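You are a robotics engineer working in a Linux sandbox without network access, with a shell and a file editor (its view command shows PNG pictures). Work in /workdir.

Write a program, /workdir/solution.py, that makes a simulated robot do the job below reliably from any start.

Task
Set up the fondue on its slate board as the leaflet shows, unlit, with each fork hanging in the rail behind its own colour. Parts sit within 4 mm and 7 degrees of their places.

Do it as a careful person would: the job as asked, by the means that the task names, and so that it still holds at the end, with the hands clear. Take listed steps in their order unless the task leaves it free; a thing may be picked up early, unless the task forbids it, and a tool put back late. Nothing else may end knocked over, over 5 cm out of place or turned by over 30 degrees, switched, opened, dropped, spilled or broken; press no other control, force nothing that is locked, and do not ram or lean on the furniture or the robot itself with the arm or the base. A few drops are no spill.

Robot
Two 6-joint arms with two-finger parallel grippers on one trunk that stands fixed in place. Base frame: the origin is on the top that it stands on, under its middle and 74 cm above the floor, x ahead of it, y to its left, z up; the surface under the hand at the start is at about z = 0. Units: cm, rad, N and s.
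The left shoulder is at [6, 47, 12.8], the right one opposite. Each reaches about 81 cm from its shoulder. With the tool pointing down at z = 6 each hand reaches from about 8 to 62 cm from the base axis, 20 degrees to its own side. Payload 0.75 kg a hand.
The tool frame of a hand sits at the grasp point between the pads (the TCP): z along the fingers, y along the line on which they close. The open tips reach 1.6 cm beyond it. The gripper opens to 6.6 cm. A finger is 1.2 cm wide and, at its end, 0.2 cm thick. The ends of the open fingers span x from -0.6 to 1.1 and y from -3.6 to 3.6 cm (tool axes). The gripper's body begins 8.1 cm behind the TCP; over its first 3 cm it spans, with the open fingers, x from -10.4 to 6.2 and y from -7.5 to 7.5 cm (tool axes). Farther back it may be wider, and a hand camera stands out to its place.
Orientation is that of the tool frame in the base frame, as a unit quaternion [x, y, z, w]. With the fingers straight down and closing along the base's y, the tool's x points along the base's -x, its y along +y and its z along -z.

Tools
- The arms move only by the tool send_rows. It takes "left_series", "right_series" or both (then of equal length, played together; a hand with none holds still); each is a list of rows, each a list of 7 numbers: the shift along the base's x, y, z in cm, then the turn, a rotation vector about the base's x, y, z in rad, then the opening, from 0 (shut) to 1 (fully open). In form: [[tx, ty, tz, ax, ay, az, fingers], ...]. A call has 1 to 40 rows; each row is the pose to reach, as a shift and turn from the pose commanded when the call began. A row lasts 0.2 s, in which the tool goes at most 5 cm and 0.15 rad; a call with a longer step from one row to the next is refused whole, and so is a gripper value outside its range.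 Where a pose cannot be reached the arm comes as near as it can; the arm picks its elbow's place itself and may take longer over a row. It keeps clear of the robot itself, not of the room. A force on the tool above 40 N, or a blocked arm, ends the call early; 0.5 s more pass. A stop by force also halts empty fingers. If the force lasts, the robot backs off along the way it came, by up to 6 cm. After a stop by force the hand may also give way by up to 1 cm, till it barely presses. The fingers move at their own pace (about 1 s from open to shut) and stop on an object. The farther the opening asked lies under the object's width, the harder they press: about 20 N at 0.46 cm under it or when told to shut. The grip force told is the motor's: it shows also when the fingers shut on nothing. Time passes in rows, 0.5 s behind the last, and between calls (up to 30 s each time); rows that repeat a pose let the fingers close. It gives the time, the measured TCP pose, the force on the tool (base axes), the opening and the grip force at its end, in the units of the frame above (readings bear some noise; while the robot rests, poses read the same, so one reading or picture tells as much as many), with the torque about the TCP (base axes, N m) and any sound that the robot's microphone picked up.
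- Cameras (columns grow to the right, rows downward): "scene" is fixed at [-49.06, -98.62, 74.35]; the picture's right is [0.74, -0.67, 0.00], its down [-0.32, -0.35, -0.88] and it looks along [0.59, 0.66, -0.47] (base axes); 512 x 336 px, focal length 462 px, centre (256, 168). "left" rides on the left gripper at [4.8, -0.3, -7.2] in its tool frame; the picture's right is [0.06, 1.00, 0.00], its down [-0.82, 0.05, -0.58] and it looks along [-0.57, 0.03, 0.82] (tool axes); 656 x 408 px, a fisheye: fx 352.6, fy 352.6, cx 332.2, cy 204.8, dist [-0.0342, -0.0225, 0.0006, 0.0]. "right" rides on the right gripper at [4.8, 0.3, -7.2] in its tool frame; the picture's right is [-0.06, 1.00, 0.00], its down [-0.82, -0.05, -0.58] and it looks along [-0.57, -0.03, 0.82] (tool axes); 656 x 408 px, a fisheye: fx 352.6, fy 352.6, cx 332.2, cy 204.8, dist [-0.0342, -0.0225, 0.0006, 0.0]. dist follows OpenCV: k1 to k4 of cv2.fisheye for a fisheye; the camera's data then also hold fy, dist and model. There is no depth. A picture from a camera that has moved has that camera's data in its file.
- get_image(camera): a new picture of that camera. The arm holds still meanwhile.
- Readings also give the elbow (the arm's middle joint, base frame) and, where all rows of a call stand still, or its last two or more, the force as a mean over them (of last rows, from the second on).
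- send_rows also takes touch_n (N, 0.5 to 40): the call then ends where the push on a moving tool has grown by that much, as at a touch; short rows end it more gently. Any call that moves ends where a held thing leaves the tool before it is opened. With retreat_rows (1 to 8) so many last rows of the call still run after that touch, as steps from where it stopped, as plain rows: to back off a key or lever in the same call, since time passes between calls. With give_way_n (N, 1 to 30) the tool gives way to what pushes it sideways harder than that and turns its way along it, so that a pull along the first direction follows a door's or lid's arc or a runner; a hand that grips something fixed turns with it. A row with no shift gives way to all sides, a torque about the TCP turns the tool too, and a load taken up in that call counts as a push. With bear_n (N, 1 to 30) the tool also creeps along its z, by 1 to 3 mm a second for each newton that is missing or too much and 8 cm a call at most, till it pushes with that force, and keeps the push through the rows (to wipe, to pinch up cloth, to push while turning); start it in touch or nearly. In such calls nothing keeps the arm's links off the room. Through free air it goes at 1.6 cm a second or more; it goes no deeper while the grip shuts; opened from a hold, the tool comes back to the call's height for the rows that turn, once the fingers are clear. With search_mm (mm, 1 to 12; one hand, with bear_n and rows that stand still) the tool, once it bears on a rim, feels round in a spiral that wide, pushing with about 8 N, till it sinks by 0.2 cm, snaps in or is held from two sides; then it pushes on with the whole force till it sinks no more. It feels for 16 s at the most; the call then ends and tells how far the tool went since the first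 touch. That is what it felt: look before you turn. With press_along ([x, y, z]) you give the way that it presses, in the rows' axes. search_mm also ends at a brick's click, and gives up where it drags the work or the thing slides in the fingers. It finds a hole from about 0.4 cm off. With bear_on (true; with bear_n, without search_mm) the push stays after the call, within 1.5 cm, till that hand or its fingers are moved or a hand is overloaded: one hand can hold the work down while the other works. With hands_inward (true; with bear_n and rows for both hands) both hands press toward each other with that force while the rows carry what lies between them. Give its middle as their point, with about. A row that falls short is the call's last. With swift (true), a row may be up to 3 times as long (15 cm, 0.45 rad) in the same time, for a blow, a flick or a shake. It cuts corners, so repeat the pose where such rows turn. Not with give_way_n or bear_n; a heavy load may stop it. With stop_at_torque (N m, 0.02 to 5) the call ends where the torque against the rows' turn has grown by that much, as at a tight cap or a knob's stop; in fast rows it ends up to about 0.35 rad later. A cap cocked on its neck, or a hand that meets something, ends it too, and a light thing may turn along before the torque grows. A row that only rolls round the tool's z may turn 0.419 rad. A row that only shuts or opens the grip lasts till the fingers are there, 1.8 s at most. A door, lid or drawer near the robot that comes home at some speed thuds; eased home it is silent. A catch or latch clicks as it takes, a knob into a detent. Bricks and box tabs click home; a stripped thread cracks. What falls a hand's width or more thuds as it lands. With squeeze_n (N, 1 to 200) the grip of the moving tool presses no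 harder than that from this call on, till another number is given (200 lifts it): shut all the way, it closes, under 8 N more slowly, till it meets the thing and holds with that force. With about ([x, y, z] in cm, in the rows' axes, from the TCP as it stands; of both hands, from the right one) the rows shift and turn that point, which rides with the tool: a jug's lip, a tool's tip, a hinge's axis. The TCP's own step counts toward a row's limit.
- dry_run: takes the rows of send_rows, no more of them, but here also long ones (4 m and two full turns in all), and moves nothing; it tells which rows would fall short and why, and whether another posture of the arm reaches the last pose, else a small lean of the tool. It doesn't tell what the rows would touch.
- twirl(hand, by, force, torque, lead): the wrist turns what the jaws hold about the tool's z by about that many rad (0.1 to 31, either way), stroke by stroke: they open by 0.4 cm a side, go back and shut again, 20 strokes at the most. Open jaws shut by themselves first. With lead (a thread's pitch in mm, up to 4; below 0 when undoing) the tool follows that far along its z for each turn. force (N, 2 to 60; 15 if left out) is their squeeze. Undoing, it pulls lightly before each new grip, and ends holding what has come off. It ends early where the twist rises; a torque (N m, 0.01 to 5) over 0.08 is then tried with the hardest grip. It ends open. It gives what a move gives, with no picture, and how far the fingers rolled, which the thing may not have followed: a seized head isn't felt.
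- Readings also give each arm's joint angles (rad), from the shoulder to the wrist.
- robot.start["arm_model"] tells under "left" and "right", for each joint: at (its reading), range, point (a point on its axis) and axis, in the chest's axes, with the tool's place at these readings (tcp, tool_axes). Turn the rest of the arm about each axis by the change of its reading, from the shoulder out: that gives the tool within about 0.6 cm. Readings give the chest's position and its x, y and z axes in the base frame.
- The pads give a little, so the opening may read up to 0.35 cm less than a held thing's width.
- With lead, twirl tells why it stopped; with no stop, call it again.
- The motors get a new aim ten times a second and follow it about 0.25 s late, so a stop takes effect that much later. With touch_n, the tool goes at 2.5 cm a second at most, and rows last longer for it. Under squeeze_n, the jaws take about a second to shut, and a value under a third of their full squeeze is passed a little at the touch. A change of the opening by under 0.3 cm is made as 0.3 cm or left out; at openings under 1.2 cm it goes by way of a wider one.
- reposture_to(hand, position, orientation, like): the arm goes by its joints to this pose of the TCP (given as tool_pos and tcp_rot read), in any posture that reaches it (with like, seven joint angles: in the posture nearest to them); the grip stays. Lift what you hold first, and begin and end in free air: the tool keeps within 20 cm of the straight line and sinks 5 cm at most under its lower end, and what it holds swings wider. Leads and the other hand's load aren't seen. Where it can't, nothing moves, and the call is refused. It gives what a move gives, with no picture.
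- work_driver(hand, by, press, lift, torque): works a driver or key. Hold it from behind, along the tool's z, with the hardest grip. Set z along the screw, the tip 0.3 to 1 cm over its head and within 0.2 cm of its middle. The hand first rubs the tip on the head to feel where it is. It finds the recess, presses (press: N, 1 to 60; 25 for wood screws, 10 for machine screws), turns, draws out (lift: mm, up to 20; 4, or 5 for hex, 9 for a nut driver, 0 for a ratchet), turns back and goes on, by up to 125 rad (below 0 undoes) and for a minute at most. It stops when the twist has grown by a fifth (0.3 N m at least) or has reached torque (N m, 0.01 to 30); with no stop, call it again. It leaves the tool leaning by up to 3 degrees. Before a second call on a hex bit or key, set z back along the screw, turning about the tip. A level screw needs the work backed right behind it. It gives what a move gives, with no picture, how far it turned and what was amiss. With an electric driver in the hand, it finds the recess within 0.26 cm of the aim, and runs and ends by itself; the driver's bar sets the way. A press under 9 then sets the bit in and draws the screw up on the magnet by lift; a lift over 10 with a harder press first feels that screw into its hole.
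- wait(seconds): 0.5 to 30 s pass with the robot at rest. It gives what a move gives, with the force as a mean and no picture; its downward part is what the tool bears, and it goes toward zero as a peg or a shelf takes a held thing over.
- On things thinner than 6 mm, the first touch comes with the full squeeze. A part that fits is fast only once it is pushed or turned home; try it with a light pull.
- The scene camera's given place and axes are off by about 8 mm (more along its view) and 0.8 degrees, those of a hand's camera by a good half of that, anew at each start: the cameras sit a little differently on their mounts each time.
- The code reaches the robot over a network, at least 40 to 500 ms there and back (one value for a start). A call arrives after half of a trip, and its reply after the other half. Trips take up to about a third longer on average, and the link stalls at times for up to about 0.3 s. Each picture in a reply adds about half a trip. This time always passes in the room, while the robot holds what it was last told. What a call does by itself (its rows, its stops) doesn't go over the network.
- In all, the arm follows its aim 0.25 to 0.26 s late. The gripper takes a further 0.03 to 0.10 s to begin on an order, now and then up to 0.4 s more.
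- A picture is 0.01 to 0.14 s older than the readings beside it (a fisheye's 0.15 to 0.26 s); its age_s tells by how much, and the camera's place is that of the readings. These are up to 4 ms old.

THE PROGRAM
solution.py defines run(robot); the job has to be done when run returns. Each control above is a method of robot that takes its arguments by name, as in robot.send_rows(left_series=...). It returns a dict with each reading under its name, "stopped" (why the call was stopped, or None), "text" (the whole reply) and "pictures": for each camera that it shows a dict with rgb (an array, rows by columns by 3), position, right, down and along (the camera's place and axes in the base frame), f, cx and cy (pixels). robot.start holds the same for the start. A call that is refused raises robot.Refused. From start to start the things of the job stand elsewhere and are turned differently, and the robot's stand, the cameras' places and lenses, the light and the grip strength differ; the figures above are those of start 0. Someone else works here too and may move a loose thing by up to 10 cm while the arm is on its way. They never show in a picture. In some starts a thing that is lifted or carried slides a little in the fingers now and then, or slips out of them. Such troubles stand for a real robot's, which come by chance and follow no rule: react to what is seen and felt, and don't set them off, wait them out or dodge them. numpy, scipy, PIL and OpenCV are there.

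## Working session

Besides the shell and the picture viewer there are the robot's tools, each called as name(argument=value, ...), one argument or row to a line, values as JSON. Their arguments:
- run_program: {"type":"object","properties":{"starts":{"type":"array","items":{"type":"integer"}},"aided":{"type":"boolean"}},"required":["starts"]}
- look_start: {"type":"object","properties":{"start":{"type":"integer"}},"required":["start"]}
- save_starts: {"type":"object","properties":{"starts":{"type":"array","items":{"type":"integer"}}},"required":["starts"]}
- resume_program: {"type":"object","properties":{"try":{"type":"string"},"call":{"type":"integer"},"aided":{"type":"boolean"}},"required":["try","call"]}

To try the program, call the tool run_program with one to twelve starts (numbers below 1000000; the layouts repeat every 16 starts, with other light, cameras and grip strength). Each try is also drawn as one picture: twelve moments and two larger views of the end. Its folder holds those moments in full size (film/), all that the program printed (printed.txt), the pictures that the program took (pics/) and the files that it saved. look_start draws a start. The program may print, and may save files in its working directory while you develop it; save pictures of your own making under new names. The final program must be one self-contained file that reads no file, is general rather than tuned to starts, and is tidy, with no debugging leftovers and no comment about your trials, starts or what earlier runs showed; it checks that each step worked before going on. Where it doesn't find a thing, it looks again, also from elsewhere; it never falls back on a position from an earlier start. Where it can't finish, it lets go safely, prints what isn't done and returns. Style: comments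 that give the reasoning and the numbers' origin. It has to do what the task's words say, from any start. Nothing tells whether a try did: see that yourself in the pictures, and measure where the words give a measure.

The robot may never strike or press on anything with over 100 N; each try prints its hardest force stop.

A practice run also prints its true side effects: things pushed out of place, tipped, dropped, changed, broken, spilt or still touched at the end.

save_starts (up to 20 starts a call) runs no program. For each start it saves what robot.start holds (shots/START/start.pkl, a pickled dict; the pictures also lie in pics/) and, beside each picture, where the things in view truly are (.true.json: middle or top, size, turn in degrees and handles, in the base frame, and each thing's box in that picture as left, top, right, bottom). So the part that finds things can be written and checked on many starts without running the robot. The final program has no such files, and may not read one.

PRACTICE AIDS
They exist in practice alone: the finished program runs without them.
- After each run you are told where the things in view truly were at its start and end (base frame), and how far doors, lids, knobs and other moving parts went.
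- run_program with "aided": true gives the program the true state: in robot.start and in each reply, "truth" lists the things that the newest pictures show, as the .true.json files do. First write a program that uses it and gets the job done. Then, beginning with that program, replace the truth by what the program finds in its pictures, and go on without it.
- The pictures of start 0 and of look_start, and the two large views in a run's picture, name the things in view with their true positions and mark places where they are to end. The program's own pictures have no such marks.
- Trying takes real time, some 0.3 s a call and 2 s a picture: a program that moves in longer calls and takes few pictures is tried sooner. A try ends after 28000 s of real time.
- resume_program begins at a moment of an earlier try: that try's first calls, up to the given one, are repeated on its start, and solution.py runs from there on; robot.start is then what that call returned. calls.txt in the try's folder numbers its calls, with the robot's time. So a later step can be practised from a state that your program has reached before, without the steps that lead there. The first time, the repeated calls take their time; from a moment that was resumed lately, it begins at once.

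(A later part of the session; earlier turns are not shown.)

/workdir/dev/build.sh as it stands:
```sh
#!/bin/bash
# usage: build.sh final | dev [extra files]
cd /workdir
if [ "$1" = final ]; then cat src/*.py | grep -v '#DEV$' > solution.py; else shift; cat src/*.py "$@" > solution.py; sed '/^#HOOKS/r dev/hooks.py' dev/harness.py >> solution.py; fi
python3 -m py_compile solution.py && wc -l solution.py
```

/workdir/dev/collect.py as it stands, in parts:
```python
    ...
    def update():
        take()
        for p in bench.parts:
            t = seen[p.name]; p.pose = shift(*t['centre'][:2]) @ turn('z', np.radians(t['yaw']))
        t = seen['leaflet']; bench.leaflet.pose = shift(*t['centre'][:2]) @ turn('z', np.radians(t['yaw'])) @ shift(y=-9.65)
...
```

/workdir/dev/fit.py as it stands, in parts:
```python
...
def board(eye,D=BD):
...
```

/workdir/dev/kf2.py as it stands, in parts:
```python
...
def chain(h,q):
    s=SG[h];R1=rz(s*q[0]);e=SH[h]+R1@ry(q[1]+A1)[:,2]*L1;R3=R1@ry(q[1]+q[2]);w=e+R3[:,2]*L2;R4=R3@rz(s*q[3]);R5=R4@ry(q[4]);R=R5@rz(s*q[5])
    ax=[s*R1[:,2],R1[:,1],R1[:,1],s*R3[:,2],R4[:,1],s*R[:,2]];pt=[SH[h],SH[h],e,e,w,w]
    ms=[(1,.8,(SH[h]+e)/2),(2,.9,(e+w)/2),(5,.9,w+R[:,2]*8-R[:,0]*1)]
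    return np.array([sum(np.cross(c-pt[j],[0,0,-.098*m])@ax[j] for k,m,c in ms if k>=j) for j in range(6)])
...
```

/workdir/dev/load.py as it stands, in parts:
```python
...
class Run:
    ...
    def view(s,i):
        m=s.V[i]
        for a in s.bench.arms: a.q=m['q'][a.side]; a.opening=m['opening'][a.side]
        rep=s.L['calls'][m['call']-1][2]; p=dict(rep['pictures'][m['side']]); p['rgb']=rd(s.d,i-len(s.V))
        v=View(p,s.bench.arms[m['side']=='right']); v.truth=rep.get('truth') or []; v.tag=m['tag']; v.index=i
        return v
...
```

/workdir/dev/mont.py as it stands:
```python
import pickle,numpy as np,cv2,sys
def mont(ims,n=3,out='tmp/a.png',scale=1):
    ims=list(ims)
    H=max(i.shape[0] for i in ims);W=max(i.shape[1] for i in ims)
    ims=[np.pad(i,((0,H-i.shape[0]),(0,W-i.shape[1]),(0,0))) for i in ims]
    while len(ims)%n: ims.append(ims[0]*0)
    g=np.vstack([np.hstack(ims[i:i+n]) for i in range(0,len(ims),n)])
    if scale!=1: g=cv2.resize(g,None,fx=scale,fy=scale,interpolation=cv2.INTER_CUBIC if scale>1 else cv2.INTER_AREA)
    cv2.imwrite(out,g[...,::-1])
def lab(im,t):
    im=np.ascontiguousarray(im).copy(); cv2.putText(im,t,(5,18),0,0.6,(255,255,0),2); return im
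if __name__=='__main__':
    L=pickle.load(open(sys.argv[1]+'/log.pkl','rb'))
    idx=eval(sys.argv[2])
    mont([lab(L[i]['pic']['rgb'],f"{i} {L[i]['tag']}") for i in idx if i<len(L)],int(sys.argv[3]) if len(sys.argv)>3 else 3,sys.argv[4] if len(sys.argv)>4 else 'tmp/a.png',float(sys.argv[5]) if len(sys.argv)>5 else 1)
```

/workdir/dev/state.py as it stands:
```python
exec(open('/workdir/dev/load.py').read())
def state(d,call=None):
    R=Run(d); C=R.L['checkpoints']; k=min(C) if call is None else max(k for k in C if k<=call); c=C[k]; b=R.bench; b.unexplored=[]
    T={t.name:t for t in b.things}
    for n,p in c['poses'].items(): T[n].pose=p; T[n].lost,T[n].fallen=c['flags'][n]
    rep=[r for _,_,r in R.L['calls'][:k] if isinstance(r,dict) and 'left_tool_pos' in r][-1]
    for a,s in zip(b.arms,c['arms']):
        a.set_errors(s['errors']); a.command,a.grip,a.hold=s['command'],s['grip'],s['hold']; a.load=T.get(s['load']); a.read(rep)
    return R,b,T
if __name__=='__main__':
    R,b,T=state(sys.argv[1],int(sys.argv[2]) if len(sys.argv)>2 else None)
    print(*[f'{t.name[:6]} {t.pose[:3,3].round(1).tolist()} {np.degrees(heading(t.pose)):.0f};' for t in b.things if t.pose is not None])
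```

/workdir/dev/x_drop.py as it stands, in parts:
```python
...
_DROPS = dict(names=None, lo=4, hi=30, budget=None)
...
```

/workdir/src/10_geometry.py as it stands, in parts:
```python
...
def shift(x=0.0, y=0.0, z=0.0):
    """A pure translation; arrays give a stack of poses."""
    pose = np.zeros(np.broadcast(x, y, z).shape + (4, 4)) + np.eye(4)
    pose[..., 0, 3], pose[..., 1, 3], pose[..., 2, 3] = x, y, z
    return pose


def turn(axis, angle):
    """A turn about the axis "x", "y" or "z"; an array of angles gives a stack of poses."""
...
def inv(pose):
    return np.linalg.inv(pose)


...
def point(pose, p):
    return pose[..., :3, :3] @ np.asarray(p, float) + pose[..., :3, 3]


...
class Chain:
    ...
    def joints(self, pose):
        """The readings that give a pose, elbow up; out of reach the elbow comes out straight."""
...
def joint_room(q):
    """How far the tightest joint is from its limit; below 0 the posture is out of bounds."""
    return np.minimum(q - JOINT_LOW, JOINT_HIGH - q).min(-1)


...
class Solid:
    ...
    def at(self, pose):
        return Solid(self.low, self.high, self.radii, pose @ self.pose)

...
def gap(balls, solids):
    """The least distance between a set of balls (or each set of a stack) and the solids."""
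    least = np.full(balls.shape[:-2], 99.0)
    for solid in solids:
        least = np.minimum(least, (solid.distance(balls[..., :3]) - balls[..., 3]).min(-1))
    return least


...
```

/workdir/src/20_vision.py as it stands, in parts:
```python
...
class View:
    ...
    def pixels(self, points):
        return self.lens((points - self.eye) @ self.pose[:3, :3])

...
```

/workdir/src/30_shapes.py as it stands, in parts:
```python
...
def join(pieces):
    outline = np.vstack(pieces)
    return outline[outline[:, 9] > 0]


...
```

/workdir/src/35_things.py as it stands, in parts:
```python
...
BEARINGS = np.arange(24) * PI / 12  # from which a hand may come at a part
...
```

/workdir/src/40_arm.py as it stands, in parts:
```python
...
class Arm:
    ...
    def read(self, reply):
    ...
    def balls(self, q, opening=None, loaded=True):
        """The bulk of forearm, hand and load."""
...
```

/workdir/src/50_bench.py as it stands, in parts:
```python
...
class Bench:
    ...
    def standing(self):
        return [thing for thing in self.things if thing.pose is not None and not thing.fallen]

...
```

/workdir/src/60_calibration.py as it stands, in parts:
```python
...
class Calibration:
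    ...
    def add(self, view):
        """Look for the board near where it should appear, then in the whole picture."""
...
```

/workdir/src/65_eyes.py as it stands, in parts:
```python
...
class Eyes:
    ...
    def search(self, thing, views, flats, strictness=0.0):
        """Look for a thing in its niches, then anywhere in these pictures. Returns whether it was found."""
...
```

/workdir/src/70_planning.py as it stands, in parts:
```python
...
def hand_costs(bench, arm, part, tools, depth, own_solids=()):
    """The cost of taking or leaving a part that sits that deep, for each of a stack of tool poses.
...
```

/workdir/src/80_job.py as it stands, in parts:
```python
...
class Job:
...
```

```bash
cd /workdir && cat > dev/blips.py <<'EOF'
# openings that jump while the grip is shut
import pickle,glob,sys,numpy as np
for d in sorted(sum((glob.glob('runs/'+g) for g in sys.argv[1:]),[])):
    try: L=pickle.load(open(d+'/log.pkl','rb'))
    except Exception: continue
    out=[]; held={}; n=0; tt=0
    for i,(name,kw,r) in enumerate(L['calls']):
        if not isinstance(r,dict) or 'left_grip_width' not in r: continue
        for s in ('left','right'):
            rows=kw.get(s+'_series'); w=r[s+'_grip_width']
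            if rows and rows[-1][6]>0:
                if s in held: tt+=r['t']-held[s][1]
                held.pop(s,None)
            elif rows and s not in held and w>0.15: held[s]=[w,r['t'],w]; n+=1
            elif s in held and held[s][2]>0.1:
                if abs(w-held[s][2])>0.12: out.append(f"#{n} c{i+1} +{r['t']-held[s][1]:.0f}s z{r[s+'_tool_pos'][2]:.0f} {held[s][2]:.2f}>{w:.2f}")
                held[s][2]=w
    print(d[5:],n,int(tt),'; '.join(out[:8]))
EOF
python3 dev/blips.py "01[2-9]*" "02[01]*" | cut -c1-260
```

```text
012_start0 1 0 
013_start0 14 790 
014_start1 0 0 
014_start13 0 0 
014_start2 7 299 
014_start3 0 0 
015_start1 13 538 
015_start13 19 832 #12 c820 +5s z6 5.90>0.00; #18 c1125 +5s z14 0.30>0.00
015_start2 19 710 
015_start3 13 601 
016_start4 10 401 
016_start5 12 554 
016_start6 14 850 
016_start7 15 695 
016_start8 15 698 
016_start9 18 775 
019_start10 13 601 
019_start11 14 1565 
019_start12 14 764 #7 c670 +4s z5 5.79>0.00
019_start14 23 1413 
019_start15 13 592 
019_start16 16 829 
020_start11 14 632 
020_start14 15 678 
020_start16 14 815 
020_start20 11 664 
021_start17 13 692 
021_start18 17 802 
021_start19 15 661 #14 c907 +3s z6 0.21>0.65; #14 c908 +4s z6 0.65>0.00
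021_start21 14 816 
021_start22 13 690 
021_start23 15 696 
```

```bash
cd /workdir && for s in 0 1 5; do echo == $s; grep "DROP\|LANDED\|search\|TROUBLE\|placed\|MOVE\|hold" runs/022_start$s/notes.txt | grep -v "slipped" | sed -E 's/^\[([0-9]+) v-?[0-9]+ [0-9]+s\] +/\1 /; s/, / /g; s/-0\.0([] ])/0\1/g; s/0\.0([] ])/0\1/g; s/([[ -])0\./\1./g; s/ fork//; s/ turn .*//' | awk '{k=$2 $3; sub(/#.*/,"",k); if (k==p2 || k==p1) {n++} else {print}; p2=p1; p1=k}' | cut -c1-90 | head -48; done
```

```text
== 0
93 MOVE red right 5.763 tilt 90 0 [2.0 8.4 12.8]
112 DROP red [52.3 -9.0 25.2] .43
115 LANDED 6 [57.9 -9.2 1.3] -27.0 93 [.3 2.4] .0
166 search red#16 121 .5 .45
192 TROUBLE the red is nowhere in sight
334 MOVE yellow right 5.621 tilt 90 0 [2.0 8.4 12.8]
353 DROP yellow [48.5 -1.2 37.3] .01
356 LANDED 6 [29.9 .3 1.4] -86.0 96 [0 2.9] .0
365 search yellow#24 136 .78 .77
365 MOVE yellow left 5.4 tilt 80 -.2 [-6.0 8.4 12.8]
395 hold#27 214 .75 
430 placed [0 0 0 .04 -.03 0] TRUE [-6.05 8.41 11.3] 179
430 MOVE green right 3.981 tilt 90 0 [-2.0 8.4 12.8]
453 DROP green [54.5 -12.6 23.8] .54
456 LANDED 6 [45.1 -17.2 .6] -87.0 90 [0 1.2] .0
465 search green#31 216 .84 .84
465 TROUBLE neither hand can take the green to its place
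536 MOVE blue right 2.739 tilt 90 0 [2.0 8.4 12.8]
555 DROP blue [48.2 -1.8 39.4] .02
558 LANDED 6 [25.1 -.5 1.2] 16.0 94 [0 2.5] .0
606 search blue#46 215 .87 .87
606 MOVE blue right 2.026 tilt 90 0 [2.0 8.4 12.8]
637 hold#49 200 .94 
677 placed [0 0 0 -.01 -.03 0] TRUE [2.05 8.37 11.3] 92
677 MOVE white right 2.518 tilt 90 0 [6.0 8.4 12.8]
697 DROP white [52.5 -9.3 25.8] .26
700 LANDED 6 [56.1 -6.8 1.6] -102.0 97 [0 3.3] .0
710 search white#53 199 .77 .77
710 TROUBLE neither hand can take the white to its place
776 MOVE purple right 1.882 tilt 90 0 [10 8.4 12.8]
796 DROP purple [50.9 -10.5 26.6] .19
799 LANDED 6 [56.1 -20.5 .6] -95.0 90 [0 1.2] .0
810 search purple#67 197 .76 .76
810 TROUBLE neither hand can take the purple to its place
886 search green#79 222 .87 .87
963 search white#91 221 .51 .51
1001 TROUBLE neither hand can take the white to its place
1072 TROUBLE neither hand can take the white to its place
1117 TROUBLE neither hand can take the white to its place
1188 TROUBLE the white is nowhere in sight
1265 search white#101 216 .52 .52
1330 TROUBLE the white is nowhere in sight
1330 TROUBLE neither hand can take the purple to its place
1336 search purple#104 228 .79 .79
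== 1
100 MOVE red right 5.782 tilt 90 0 [-2.0 8.4 12.8]
120 DROP red [42.3 -32.3 12.3] 1.13
123 LANDED 6 [40.8 -34.5 1.3] -169.0 95 [0 2.5] .0
132 MOVE red right 4.91 tilt 90 0 [-2.0 8.4 12.8]
163 hold#19 179 .78 
210 placed [0 0 0 -.06 -.01 0] TRUE [-2.0 8.44 11.3] 91
210 MOVE red left 2.041 tilt 90 0 [-10 8.4 12.8]
249 hold#24 185 .76 
285 placed [0 0 .01 -.01 .02 0] TRUE [-10 8.36 11.3] 91
285 MOVE yellow right 3.64 tilt 90 0 [-6.0 8.4 12.8]
306 DROP yellow [43.1 -19.6 14.0] 1.14
309 LANDED 6 [41.6 -20.8 .6] -74.0 90 [0 1.2] .0
319 search yellow#29 213 .86 .86
319 TROUBLE neither hand can take the yellow to its place
326 MOVE yellow right 6.595 tilt 100 .32 [-6.0 8.4 12.8]
341 TROUBLE the fingers have not closed on the yellow
378 hold#35 167 .81 
424 placed [0 0 0 -.02 -.05 0] TRUE [-5.99 8.3 11.3] -5
424 MOVE green right 3.392 tilt 90 0 [-2.0 8.4 12.8]
444 DROP green [34.1 -45.8 7.7] 1.59
447 LANDED 6 [32.6 -46.0 1.8] -87.0 90 [1.2 2.4] .0
456 search green#40 228 .79 .79
456 MOVE green right 3.412 tilt 90 0 [-2.0 8.4 12.8]
484 hold#43 203 .83 
522 placed [0 0 0 -.01 -.04 0] TRUE [-1.99 8.34 11.3] 1
522 MOVE blue right 3.302 tilt 90 0 [2.0 8.4 12.8]
543 DROP blue [49.4 -17.0 24.0] .64
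546 LANDED 6 [54.5 -37.0 .6] 164.0 90 [0 1.2] .0
593 search blue#48 228 .96 .96
593 TROUBLE neither hand can take the blue to its place
660 MOVE white right 1.955 tilt 80 0 [6.0 8.4 12.8]
678 DROP white [44.0 -36.8 9.8] 1.17
681 LANDED 6 [42.0 -36.3 1.2] -161.0 94 [0 2.4] .0
690 search white#62 209 .65 .65
728 MOVE white right 5.088 tilt 60 .2 [6.0 8.4 12.8]
759 hold#66 204 .67 
810 placed [0 0 0 -.15 -.04 0] TRUE [-1.99 8.34 11.3] 1
810 MOVE purple right 2.634 tilt 90 0 [10 8.4 12.8]
831 DROP purple [38.3 -33.1 7.6] 1.34
834 LANDED 6 [38.4 -36.4 2.0] -177.0 100 [0 4.1] .0
843 search purple#71 228 .48 .48
907 TROUBLE the purple is nowhere in sight
976 TROUBLE the purple is nowhere in sight
1020 MOVE purple right 2.557 tilt 90 0 [10 8.4 12.8]
1030 TROUBLE the purple is not where it was
1042 search rest#81 176 .62 .62
1042 search purple#82 228 .62 .62
1081 MOVE purple right 6.02 tilt 90 0 [10 8.4 12.8]
== 5
94 MOVE red right 5.593 tilt 90 0 [2.0 8.4 12.8]
113 DROP red [39.2 -28.5 5.3] 1.57
116 LANDED 6 [37.8 -28.0 1.8] -91.0 90 [1.2 2.4] .0
163 search red#17 228 .69 .69
163 MOVE red right 5.756 tilt 80 0 [10 8.4 12.8]
191 hold#20 187 .77 
228 placed [-.01 0 0 .03 .03 0] TRUE [9.85 8.53 11.3] 76
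228 MOVE red left 1.906 tilt 80 0 [-10 8.4 12.8]
266 hold#25 203 .76 
308 placed [0 0 0 -.07 -.11 0] TRUE [-10.06 8.38 11.3] 0
308 MOVE yellow right 12.165 tilt 90 .2 [6.0 8.4 12.8]
334 DROP yellow [45.5 -11.8 19.4] .86
337 LANDED 6 [43.4 -12.5 .6] 123.0 90 [0 1.2] .0
346 search yellow#31 222 .53 .53
411 TROUBLE neither hand can take the yellow to its place
462 TROUBLE neither hand can take the yellow to its place
507 TROUBLE neither hand can take the yellow to its place
564 TROUBLE neither hand can take the yellow to its place
655 TROUBLE neither hand can take the yellow to its place
661 MOVE green right 3.572 tilt 90 0 [-2.0 8.4 12.8]
681 DROP green [39.4 -36.5 5.6] 1.54
684 LANDED 6 [38.3 -36.1 1.8] -89.0 90 [1.2 2.4] .0
693 search green#52 228 .74 .74
693 MOVE green right 3.711 tilt 90 0 [-2.0 8.4 12.8]
720 hold#55 187 .81 
764 placed [0 0 0 -.06 -.01 0] TRUE [-2.05 8.44 11.3] 1
764 MOVE blue right 3.489 tilt 90 0 [2.0 8.4 12.8]
787 DROP blue [41.5 -18.9 8.0] 1.38
790 LANDED 6 [40 -18.2 1.8] -86.0 90 [1.2 2.4] .0
799 search blue#60 221 .91 .91
799 MOVE blue right 3.218 tilt 90 0 [2.0 8.4 12.8]
828 hold#63 200 .84 
866 placed [0 0 0 -.09 0 0] TRUE [1.95 8.47 11.3] 1
866 MOVE white right 2.602 tilt 90 0 [6.0 8.4 12.8]
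889 DROP white [46.1 -3.3 29.0] .1
892 LANDED 6 [49.4 5.0 .6] -17.0 90 [0 1.2] .0
901 search white#68 160 .88 .88
901 TROUBLE neither hand can take the white to its place
972 MOVE purple right 2.003 tilt 80 0 [10 8.4 12.8]
993 DROP purple [39.2 -24.5 5.3] 1.58
996 LANDED 6 [37.8 -23.8 1.8] -92.0 90 [1.2 2.4] .0
1005 search purple#82 228 .89 .89
1005 MOVE purple right 1.995 tilt 80 0 [10 8.4 12.8]
1032 hold#85 187 .9 
1068 placed [0 0 0 -.05 -.05 0] TRUE [9.95 8.53 11.3] 1
1068 TROUBLE neither hand can take the yellow to its place
1077 search yellow#87 172 .61 .61
1116 TROUBLE neither hand can take the yellow to its place
```

```bash
cd /workdir && grep -n "^JOINT_\|^HAND\|^UPPER\|^FORE" src/10_geometry.py; cat > tmp/t2.py <<'EOF'
import sys
sys.argv=['x']
exec(open('/workdir/dev/state.py').read().split("if __name")[0])
for d,call,name in (('022_start0',480,'green'),('022_start0',725,'white'),('022_start0',825,'purple'),('022_start1',320,'yellow'),('022_start1',605,'blue'),('022_start5',420,'yellow'),('022_start5',915,'white')):
    R,b,T=state('runs/'+d,call); part=T[name+' fork']
    print(d,name,part.pose[:3,3].round(1),part.pose[:3,2].round(2),'on board',point(inv(b.board.pose),part.pose[:3,3]).round(1))
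    for roll in (0,.32,-.32,.6,-.6):
        pose=part.pose@turn('z',roll)
        tools=(pose@turn('z',BEARINGS[::6])[:,None]@part.grips).reshape(-1,4,4)
        s=''
        for arm in b.arms:
            q=arm.chain.joints(tools); ok=(joint_room(q)>0)&(tools[:,2,2]<-.3)
            c=hand_costs(b,arm,part,tools,0,[x.at(pose) for x in part.solids])
            s+=f' {arm.side} reach {ok.sum()} free {np.isfinite(c).sum()}'
            if ok.any() and not np.isfinite(c).any():
                B=arm.balls(q[ok],3.0,False); s+=' '+str({t.name[:6]:round(float(gap(B,[x.at(t.pose) for x in t.solids]).max()),1) for t in b.standing() if t is not part and gap(B,[x.at(t.pose) for x in t.solids]).min()<.6})
        print('  ',roll,s)
EOF
OMP_NUM_THREADS=1 python3 tmp/t2.py
```

```text
127:UPPER_ARM, FOREARM, HAND = 30.585, 30.0, 19.97
132:JOINT_LOW = np.array([-2.9, -1.7, ELBOW_CRANK + 0.35, -2.9, 0.2, -2.9])
133:JOINT_HIGH = np.array([2.9, 1.16, 3.0, 2.9, 2.1, 2.9])
022_start0 green [ 46.1 -17.5   0.6] [ 1.    0.05 -0.  ] on board [20.9  4.4  0.6]
   0  left reach 0 free 0 right reach 10 free 0 {'board': 0.2, 'leafle': 6.4}
   0.32  left reach 0 free 0 right reach 13 free 0 {'leafle': 6.4}
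   -0.32  left reach 0 free 0 right reach 16 free 0 {'board': 5.0, 'leafle': 5.8, 'blue f': 10.0}
   0.6  left reach 0 free 0 right reach 14 free 0 {'leafle': 5.8}
   -0.6  left reach 0 free 0 right reach 18 free 0 {'board': 4.6, 'leafle': 5.2}
022_start0 white [56.2 -5.8  0.6] [ 0.22  0.97 -0.  ] on board [ 9.4 14.8  0.6]
   0  left reach 0 free 0 right reach 0 free 0
   0.32  left reach 8 free 0 {'board': -2.2, 'yellow': 0.6, 'blue f': 0.2} right reach 3 free 0 {'board': -2.3, 'yellow': 1.7, 'blue f': 1.4}
   -0.32  left reach 2 free 0 {'board': 0.3, 'yellow': 0.2} right reach 0 free 0
   0.6  left reach 6 free 0 {'board': -2.3, 'yellow': 0.6, 'blue f': 1.7} right reach 4 free 0 {'board': -3.0, 'yellow': 0.9, 'blue f': 0.3}
   -0.6  left reach 19 free 0 {'board': -1.2, 'yellow': 1.2, 'blue f': 3.7} right reach 2 free 0 {'board': -3.4, 'yellow': 1.1, 'blue f': -1.8}
022_start0 purple [ 56.  -19.7   0.6] [0.08 1.   0.  ] on board [23.3 14.2  0.6]
   0  left reach 0 free 0 right reach 4 free 0 {'leafle': -0.4, 'green ': 1.5, 'white ': 0.6}
   0.32  left reach 0 free 0 right reach 9 free 0 {'board': 0.5, 'green ': 0.7, 'white ': 1.0}
   -0.32  left reach 0 free 0 right reach 10 free 0 {'board': -0.8, 'leafle': 0.3, 'green ': 1.8, 'white ': 0.6}
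   0.6  left reach 0 free 0 right reach 15 free 0 {'board': 0.6, 'leafle': 1.1, 'green ': 2.4, 'blue f': 8.4, 'white ': 0.7}
   -0.6  left reach 0 free 0 right reach 14 free 0 {'board': -1.9, 'leafle': 0.6, 'green ': 2.0, 'white ': 0.5}
022_start1 yellow [ 43.1 -20.3   0.6] [0.96 0.28 0.01] on board [17.2  1.3  0.6]
   0  left reach 0 free 0 right reach 13 free 0 {'board': -0.9}
   0.32  left reach 0 free 0 right reach 17 free 0 {'board': -0.3, 'leafle': 11.9}
   -0.32  left reach 0 free 0 right reach 20 free 0 {'board': 0.8, 'leafle': 12.6, 'blue f': 10.5}
   0.6  left reach 0 free 0 right reach 21 free 0 {'board': -0.1, 'leafle': 12.5}
   -0.6  left reach 0 free 0 right reach 24 free 0 {'board': 0.3, 'leafle': 12.9}
022_start1 blue [ 54.8 -35.6   0.6] [ 0.28  0.96 -0.  ] on board [32.2 13.3  0.6]
   0  left reach 0 free 0 right reach 14 free 0 {'leafle': 0.9}
   0.32  left reach 0 free 0 right reach 16 free 0 {'board': 11.5, 'leafle': 3.0, 'purple': 12.6}
   -0.32  left reach 0 free 0 right reach 19 free 0 {'board': 5.5, 'leafle': 1.6}
   0.6  left reach 0 free 0 right reach 21 free 0 {'board': 4.3, 'leafle': 2.5}
   -0.6  left reach 0 free 0 right reach 21 free 0 {'board': 4.4, 'leafle': 2.0}
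022_start5 yellow [ 44.7 -12.7   1.8] [ 0.83  0.55 -0.  ] on board [17.9  8.4  1.8]
   0  left reach 0 free 0 right reach 7 free 0 {'board': -2.1, 'leafle': 3.3}
   0.32  left reach 7 free 0 {'board': -2.5} right reach 9 free 0 {'board': -0.3, 'leafle': 3.7}
   -0.32  left reach 0 free 0 right reach 11 free 0 {'board': 2.6, 'leafle': 3.6, 'blue f': 8.2}
   0.6  left reach 12 free 0 {'board': -2.4, 'red fo': 10.2} right reach 12 free 0 {'board': 1.7, 'leafle': 4.0}
   -0.6  left reach 5 free 0 {'board': -3.7} right reach 12 free 0 {'board': 2.3, 'leafle': 3.8}
022_start5 white [50.3  5.8  0.6] [0.3  0.95 0.  ] on board [-0.5 14.3  0.6]
   0  left reach 24 free 0 {'board': 2.5, 'red fo': 3.6, 'green ': 6.8, 'fondue': 12.3} right reach 0 free 0
   0.32  left reach 18 free 0 {'board': 4.0, 'red fo': 4.2, 'green ': 6.8, 'fondue': 9.5} right reach 0 free 0
   -0.32  left reach 27 free 0 {'board': 1.1, 'red fo': 3.5, 'green ': 7.1, 'blue f': 9.7, 'fondue': 12.4} right reach 0 free 0
   0.6  left reach 19 free 0 {'board': -1.4, 'red fo': 0.4, 'green ': 7.6, 'blue f': 10.2, 'fondue': 9.6} right reach 0 free 0
   -0.6  left reach 24 free 0 {'board': -0.1, 'red fo': 2.9, 'green ': 7.3, 'blue f': 9.9, 'fondue': 10.8} right reach 0 free 0
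```

```bash
cd /workdir && cat dev/load.py; grep -n "def swivelled" -A6 src/10_geometry.py; grep -n "^def \|^class " src/10_geometry.py | cut -d: -f2 | tr '\n' ' '
```

```text
import sys,glob,pickle,time,json,os
exec(''.join(open(f).read() for f in sorted(glob.glob('/workdir/src/*.py'))))
note=shown=checkpoint=truly=lambda *a,**k:None; _LOG=dict(views=[])
sys.path.insert(0,'/workdir/dev')
from mont import mont,lab
np.set_printoptions(precision=2,suppress=True,linewidth=170)
class _R: pass
def rd(d,i):
    fs=sorted([f for f in glob.glob(d+'/pics/*.png') if not os.path.basename(f).startswith('000_') and 'scene' not in f],key=lambda f:int(os.path.basename(f).split('_')[0]))
    return cv2.imread(fs[i])[...,::-1].copy()
class Run:
    def __init__(s,d):
        s.d=d; s.L=pickle.load(open(d+'/log.pkl','rb')); r=_R(); r.start=s.L['start']; s.bench=Bench(r); s.V=s.L['views']
        for a in s.bench.arms: a.set_errors(s.L['errors'][a.side])
    def view(s,i):
        m=s.V[i]
        for a in s.bench.arms: a.q=m['q'][a.side]; a.opening=m['opening'][a.side]
        rep=s.L['calls'][m['call']-1][2]; p=dict(rep['pictures'][m['side']]); p['rgb']=rd(s.d,i-len(s.V))
        v=View(p,s.bench.arms[m['side']=='right']); v.truth=rep.get('truth') or []; v.tag=m['tag']; v.index=i
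        return v
    def tagged(s,tag): return [s.view(i) for i,m in enumerate(s.V) if m['tag']==tag]
def tr(v,name):
    T=[t for t in v.truth if t['name']==name]
    return shift(*T[0]['centre'][:2])@turn('z',np.radians(T[0]['yaw'])) if T else None
def draw(v,items,k=2,crop=None):
    im=cv2.resize(v.rgb.clip(0,255).astype('u1'),None,fx=k,fy=k,interpolation=cv2.INTER_CUBIC); P=[]
    for shape,pose in items:
        o=shape(point(inv(pose),v.eye)); px,n,seen=v.trace(o,pose); P.append(px[seen])
        for p,m,sn in zip(px,n,seen):
            a=(p+.5)*k-.5
            if np.abs(a).max()<5000:
                cv2.line(im,tuple(np.rint(a*16).astype(int)),tuple(np.rint((a+m*3)*16).astype(int)),(255,0,255) if sn else (255,160,0),1,cv2.LINE_AA,4)
    if crop:
        P=np.vstack(P[:1]); c=(P.max(0)+P.min(0))/2*k if len(P) else np.array([328,204])*k
        x=int(np.clip(c[0]-crop[0]/2,0,max(0,im.shape[1]-crop[0]))); y=int(np.clip(c[1]-crop[1]/2,0,max(0,im.shape[0]-crop[1]))); im=im[y:y+crop[1],x:x+crop[0]]
    return im
def plane(v,pose,xr,yr,res,g=1.0):
    xs=np.arange(*xr,res); ys=np.arange(*yr,res)[::-1]
    W=apply(pose,np.stack(np.broadcast_arrays(xs[None],ys[:,None],0.),-1)); px=v.pixels(W).astype('f4')
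    im=cv2.remap(v.rgb,px[...,0],px[...,1],cv2.INTER_CUBIC).clip(0,255).astype('u1')
    for x in np.arange(np.ceil(xr[0]/g)*g,xr[1],g):
        for y in np.arange(np.ceil(yr[0]/g)*g,yr[1],g):
            cv2.circle(im,(int(round((x-xs[0])/res)),int(round((ys[0]-y)/res))),1,(255,0,255),-1)
        cv2.putText(im,f'{x:g}',(int((x-xs[0])/res)-4,im.shape[0]-3),0,.35,(255,255,0))
    for y in np.arange(np.ceil(yr[0]/g)*g,yr[1],g): cv2.putText(im,f'{y:g}',(0,int((ys[0]-y)/res)+4),0,.35,(255,255,0))
    return im
def first_truth(R):
    T={}
    for c in R.L['calls']:
        if isinstance(c[2],dict):
            for t in c[2].get('truth') or []: T.setdefault(t['name'],shift(*t['centre'][:2])@turn('z',np.radians(t['yaw'])))
    off=R.L['board']@inv(T['fondue board'])
    return {k:off@p for k,p in T.items()}
102:def swivelled(pose, angle):
103-    """A pose turned about the vertical through its origin."""
104-    return shift(*pose[:3, 3]) @ turn("z", angle) @ shift(*-pose[:3, 3]) @ pose
105-
106-
107-def grid(*axes):
108-    return np.stack(np.meshgrid(*axes, indexing="ij"), -1).reshape(-1, len(axes))
class Trouble(Exception) def unit(v) def dot(a, b) def wrap(angle, period=2 * PI) def shift(x=0.0, y=0.0, z=0.0) def turn(axis, angle) def to_pose(step) def to_step(pose) def inv(pose) def apply(pose, points) def point(pose, p) def heading(pose) def lean(pose) def upright(pose) def swivelled(pose, angle) def grid(*axes) def span(half, step) def aimed(azimuth, tilt) class Chain def joint_room(q) def effort(a, b) class Solid def tube(outer, bottom, top, inner=-99.0, x=0.0, y=0.0) def carry(pose, balls) def ring_of_balls(radius, z, size, count=12) def gap(balls, solids) def gap_between(balls, others) 
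```

```bash
cd /workdir && cat > tmp/x_stack.py <<'EOF'
_DROPS.update(names=['holder', 'tin', 'regul', 'stand', 'pot', 'guard'], lo=5, hi=20)
_plain_setup = Job.set_up
def _stack_only(self):
    self.forks = []; _plain_setup(self)
Job.set_up = _stack_only
EOF
cat >> dev/x_drop.py <<'EOF'
import builtins as _b
def print(*a):
    s = ' '.join(map(str, a))
    if s not in _DROPS.setdefault('said', set()) and 'slipped' not in s: _b.print(s)
    _DROPS['said'].add(s)
EOF
dev/build.sh dev dev/x_drop.py tmp/x_stack.py
```

```text
2074 solution.py
```

run_program(
  starts=[0,3,6,8],
  aided=true,
)

```text
start 0: the program ran to its end; ended at 438 s after 335 calls; force stops 0; side effects: none; picture: runs/023_start0/film.png
truly, at the start (base frame, cm): fondue board middle [41.3, 3.6, 6.3], turned -89.0 degrees; burner holder middle [13.3, 4.3, 1.1], turned -38.0 degrees; fuel tin middle [25.7, 3.4, 1.6], turned 113.0 degrees; flame regulator middle [22.5, -9.7, 0.9], turned -116.0 degrees; pot stand middle [36.6, 27.4, 3.5], turned -95.0 degrees; fondue pot middle [54.8, 33.8, 3.6], turned -109.0 degrees; splash guard middle [27.8, 49.7, 1.1], turned 148.0 degrees; fondue fork middle [34.3, -33.7, 1.8], turned -89.0 degrees; fondue fork middle [34.0, -21.1, 1.8], turned -89.0 degrees; fondue fork middle [34.5, -42.1, 1.8], turned -89.0 degrees; fondue fork middle [34.1, -25.3, 1.8], turned -89.0 degrees; fondue fork middle [34.4, -37.9, 1.8], turned -89.0 degrees; fondue fork middle [34.2, -29.5, 1.8], turned -89.0 degrees; fork rest middle [35.6, -31.5, 0.8], turned -89.0 degrees
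truly, at the end (base frame, cm): fondue board middle [41.3, 3.6, 6.3], turned -89.0 degrees; burner holder middle [36.8, 3.0, 3.1], turned 18.0 degrees; fuel tin middle [25.7, 3.4, 1.6], turned 113.0 degrees; flame regulator middle [22.5, -9.7, 0.9], turned -116.0 degrees; pot stand middle [36.6, 27.4, 3.5], turned -95.0 degrees; fondue pot middle [54.8, 33.8, 3.6], turned -109.0 degrees; splash guard middle [27.8, 49.7, 1.1], turned 148.0 degrees; fondue fork middle [34.3, -33.7, 1.8], turned -89.0 degrees; fondue fork middle [34.0, -21.1, 1.8], turned -89.0 degrees; fondue fork middle [34.5, -42.1, 1.8], turned -89.0 degrees; fondue fork middle [34.1, -25.3, 1.8], turned -89.0 degrees; fondue fork middle [34.4, -37.9, 1.8], turned -89.0 degrees; fondue fork middle [34.2, -29.5, 1.8], turned -89.0 degrees; fork rest middle [35.6, -31.5, 0.8], turned -89.0 degrees
dropped burner holder from 6.0 to [36.8, 3.0, 3.1] 0
Setback: the burner holder is nowhere in sight.
Not in place: red fork, yellow fork, green fork, blue fork, white fork, purple fork, burner holder, fuel tin, flame regulator, pot stand, fondue pot, splash guard.

start 3: the program ran to its end; ended at 552 s after 336 calls; force stops 0; side effects: none; picture: runs/023_start3/film.png
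truly, at the start (base frame, cm): fondue board middle [36.2, 0.8, 6.3], turned -95.0 degrees; burner holder middle [32.3, 22.3, 1.1], turned 112.0 degrees; fuel tin middle [12.9, 11.4, 1.6], turned -114.0 degrees; flame regulator middle [15.5, -2.5, 0.9], turned -112.0 degrees; pot stand middle [10.2, 27.4, 3.5], turned -143.0 degrees; fondue pot middle [53.5, 31.0, 3.6], turned 46.0 degrees; splash guard middle [29.9, 42.5, 1.1], turned 99.0 degrees; fondue fork middle [36.9, -32.9, 1.8], turned -90.0 degrees; fondue fork middle [36.9, -20.3, 1.8], turned -90.0 degrees; fondue fork middle [36.9, -41.3, 1.8], turned -90.0 degrees; fondue fork middle [36.9, -24.5, 1.8], turned -90.0 degrees; fondue fork middle [36.9, -37.1, 1.8], turned -90.0 degrees; fondue fork middle [36.9, -28.7, 1.8], turned -90.0 degrees; fork rest middle [38.2, -30.8, 0.8], turned -90.0 degrees; leaflet middle [65.0, -31.6, 13.3], turned -86.0 degrees
truly, at the end (base frame, cm): fondue board middle [36.2, 0.8, 6.3], turned -95.0 degrees; burner holder middle [34.9, 9.7, 2.5], turned 159.0 degrees; fuel tin middle [12.9, 11.4, 1.6], turned -114.0 degrees; flame regulator middle [15.5, -2.5, 0.9], turned -112.0 degrees; pot stand middle [10.2, 27.4, 3.5], turned -143.0 degrees; fondue pot middle [53.5, 31.0, 3.6], turned 46.0 degrees; splash guard middle [29.9, 42.5, 1.1], turned 99.0 degrees; fondue fork middle [36.9, -32.9, 1.8], turned -90.0 degrees; fondue fork middle [36.9, -20.3, 1.8], turned -90.0 degrees; fondue fork middle [36.9, -41.3, 1.8], turned -90.0 degrees; fondue fork middle [36.9, -24.5, 1.8], turned -90.0 degrees; fondue fork middle [36.9, -37.1, 1.8], turned -90.0 degrees; fondue fork middle [36.9, -28.7, 1.8], turned -90.0 degrees; fork rest middle [38.2, -30.8, 0.8],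 turned -90.0 degrees
dropped burner holder from 10.0 to [34.9, 9.7, 2.5] 0
Setback: the burner holder is nowhere in sight.
Not in place: red fork, yellow fork, green fork, blue fork, white fork, purple fork, burner holder, fuel tin, flame regulator, pot stand, fondue pot, splash guard.

start 6: the program ran to its end; ended at 764 s after 586 calls; force stops 0; side effects: none; picture: runs/023_start6/film.png
truly, at the start (base frame, cm): fondue board middle [39.9, -3.5, 6.3], turned -91.0 degrees; burner holder middle [18.0, 10.2, 1.1], turned -14.0 degrees; fuel tin middle [14.7, -9.3, 1.6], turned 145.0 degrees; flame regulator middle [23.7, -7.3, 0.9], turned -88.0 degrees; pot stand middle [29.5, 19.5, 3.5], turned -91.0 degrees; fondue pot middle [48.6, 26.1, 3.6], turned -53.0 degrees; splash guard middle [27.2, 44.5, 1.1], turned 165.0 degrees; fondue fork middle [28.5, -38.3, 1.8], turned -71.0 degrees; fondue fork middle [24.3, -26.4, 1.8], turned -71.0 degrees; fondue fork middle [31.3, -46.2, 1.8], turned -71.0 degrees; fondue fork middle [25.7, -30.3, 1.8], turned -71.0 degrees; fondue fork middle [29.9, -42.2, 1.8], turned -71.0 degrees; fondue fork middle [27.1, -34.3, 1.8], turned -71.0 degrees; fork rest middle [29.0, -35.8, 0.8], turned -71.0 degrees; leaflet middle [65.0, -34.7, 13.3], turned -81.0 degrees
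truly, at the end (base frame, cm): fondue board middle [43.2, 1.7, 6.3], turned -93.0 degrees; burner holder middle [40.9, 1.8, 2.5], turned -84.0 degrees; fuel tin middle [40.9, 1.8, 3.4], turned -171.0 degrees; flame regulator middle [38.3, 1.9, 5.0], turned 177.0 degrees; pot stand middle [31.5, 16.3, 4.4], turned -112.0 degrees; fondue pot middle [48.6, 26.1, 3.6], turned -53.0 degrees; splash guard middle [27.2, 44.5, 1.1], turned 165.0 degrees; fondue fork middle [28.5, -38.3, 1.8], turned -71.0 degrees; fondue fork middle [24.3, -26.4, 1.8], turned -71.0 degrees; fondue fork middle [31.3, -46.2, 1.8], turned -71.0 degrees; fondue fork middle [25.7, -30.3, 1.8], turned -71.0 degrees; fondue fork middle [29.9, -42.2, 1.8], turned -71.0 degrees; fondue fork middle [27.1, -34.3, 1.8], turned -71.0 degrees; fork rest middle [29.0, -35.8, 0.8], turned -71.0 degrees
dropped burner holder from 4.0 to [20.7, 8.6, 1.1] 0
dropped fuel tin from 3.0 to [14.7, -8.7, 1.6] 0
dropped flame regulator from 9.0 to [23.9, -4.5, 0.9] 0
dropped pot stand from 3.0 to [31.5, 16.3, 4.4] 53
Setback: the pot stand is nowhere in sight.
Not in place: red fork, yellow fork, green fork, blue fork, white fork, purple fork, pot stand, fondue pot, splash guard.

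start 8: the program ran to its end; ended at 774 s after 495 calls; force stops 0; side effects: none; picture: runs/023_start8/film.png
truly, at the start (base frame, cm): fondue board middle [51.8, 0.7, 6.3], turned -9.0 degrees; burner holder middle [35.0, 22.3, 1.1], turned -3.0 degrees; fuel tin middle [21.2, -4.1, 1.6], turned 64.0 degrees; flame regulator middle [21.0, -25.6, 0.9], turned -82.0 degrees; pot stand middle [22.5, 20.0, 3.5], turned -115.0 degrees; fondue pot middle [54.9, 28.3, 3.6], turned -71.0 degrees; splash guard middle [28.5, 42.6, 1.1], turned 41.0 degrees; fondue fork middle [34.7, -38.7, 1.8], turned -96.0 degrees; fondue fork middle [36.1, -26.2, 1.8], turned -96.0 degrees; fondue fork middle [33.8, -47.0, 1.8], turned -96.0 degrees; fondue fork middle [35.6, -30.3, 1.8], turned -96.0 degrees; fondue fork middle [34.2, -42.9, 1.8], turned -96.0 degrees; fondue fork middle [35.2, -34.5, 1.8], turned -96.0 degrees; fork rest middle [36.2, -36.7, 0.8], turned -96.0 degrees; leaflet middle [58.7, -36.3, 13.3], turned -98.0 degrees
truly, at the end (base frame, cm): fondue board middle [51.8, 0.7, 6.3], turned -9.0 degrees; burner holder middle [51.4, -1.5, 2.5], turned 148.0 degrees; fuel tin middle [51.4, -1.5, 3.4], turned -23.0 degrees; flame regulator middle [51.9, -5.7, 3.7], turned -114.0 degrees; pot stand middle [22.5, 20.0, 3.5], turned -115.0 degrees; fondue pot middle [54.9, 28.3, 3.6], turned -71.0 degrees; splash guard middle [28.5, 42.6, 1.1], turned 41.0 degrees; fondue fork middle [34.7, -38.7, 1.8], turned -96.0 degrees; fondue fork middle [36.1, -26.2, 1.8], turned -96.0 degrees; fondue fork middle [33.8, -47.0, 1.8], turned -96.0 degrees; fondue fork middle [35.6, -30.3, 1.8], turned -96.0 degrees; fondue fork middle [34.2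, -42.9, 1.8], turned -96.0 degrees; fondue fork middle [35.2, -34.5, 1.8], turned -96.0 degrees; fork rest middle [36.2, -36.7, 0.8], turned -96.0 degrees; leaflet middle [58.7, -36.3, 13.3], turned -98.0 degrees
dropped burner holder from 31.0 to [32.8, 18.2, 1.1] 0
dropped fuel tin from 5.0 to [27.8, -1.5, 1.6] 0
dropped flame regulator from 8.0 to [51.9, -5.7, 3.7] 43
Setback: the flame regulator is nowhere in sight.
Not in place: red fork, yellow fork, green fork, blue fork, white fork, purple fork, flame regulator, pot stand, fondue pot, splash guard.
```

```bash
cd /workdir && cat > dev/drops.py <<'EOF'
import sys,re
_a=sys.argv; sys.argv=['x']
exec(open('/workdir/dev/state.py').read().split("if __name")[0]); sys.argv=_a
def drops(pattern):
    for d in sorted(glob.glob('runs/'+pattern)):
        N=open(d+'/notes.txt').read().split('\n')
        for a,l in zip(N,N[1:]):
            m=re.match(r'\[(\d+) v(\d+) \d+s\] LANDED \d+ (\[.*?\]) (\S+) (\S+)',l)
            if not m: continue
            name=re.search(r'DROP (.*?) \[',a).group(1); call,v=int(m[1]),int(m[2])
            L=pickle.load(open(d+'/log.pkl','rb')); ks=[k for k in L['checkpoints'] if k>=call]
            if not ks or v+2>=len(L['views']): continue
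            R,b,T=state(d,min(ks))
            B=[t for c in L['calls'][:call+12] if isinstance(c[2],dict) for t in c[2].get('truth') or [] if t['name']=='fondue board'][-1]
            off=b.board.pose@inv(shift(*B['centre'][:2])@turn('z',np.radians(B['yaw'])))
            yield d[5:],R,b,T[name],v,point(off,json.loads(m[3])),float(m[4]),float(m[5])
if __name__=='__main__':
    ims=[]
    for d,R,b,part,v,c,yaw,tilt in drops(sys.argv[1]):
        if c[2]>2 or tilt:
            for i in (1,2):
                V=R.view(v+i); u,w=V.pixels(c).astype(int); u=np.clip(u-100,0,456); w=np.clip(w-100,0,208)
                ims.append(cv2.resize(V.rgb[w:w+200,u:u+200].astype('u1'),None,fx=1.5,fy=1.5,interpolation=cv2.INTER_CUBIC))
    while len(ims)%4: ims.append(ims[0]*0)
    cv2.imwrite('tmp/a.png',np.vstack([np.hstack(ims[i:i+4]) for i in range(0,len(ims),4)])[...,::-1])
EOF
OMP_NUM_THREADS=1 python3 dev/drops.py "023*"
```

```text
(no output)
```

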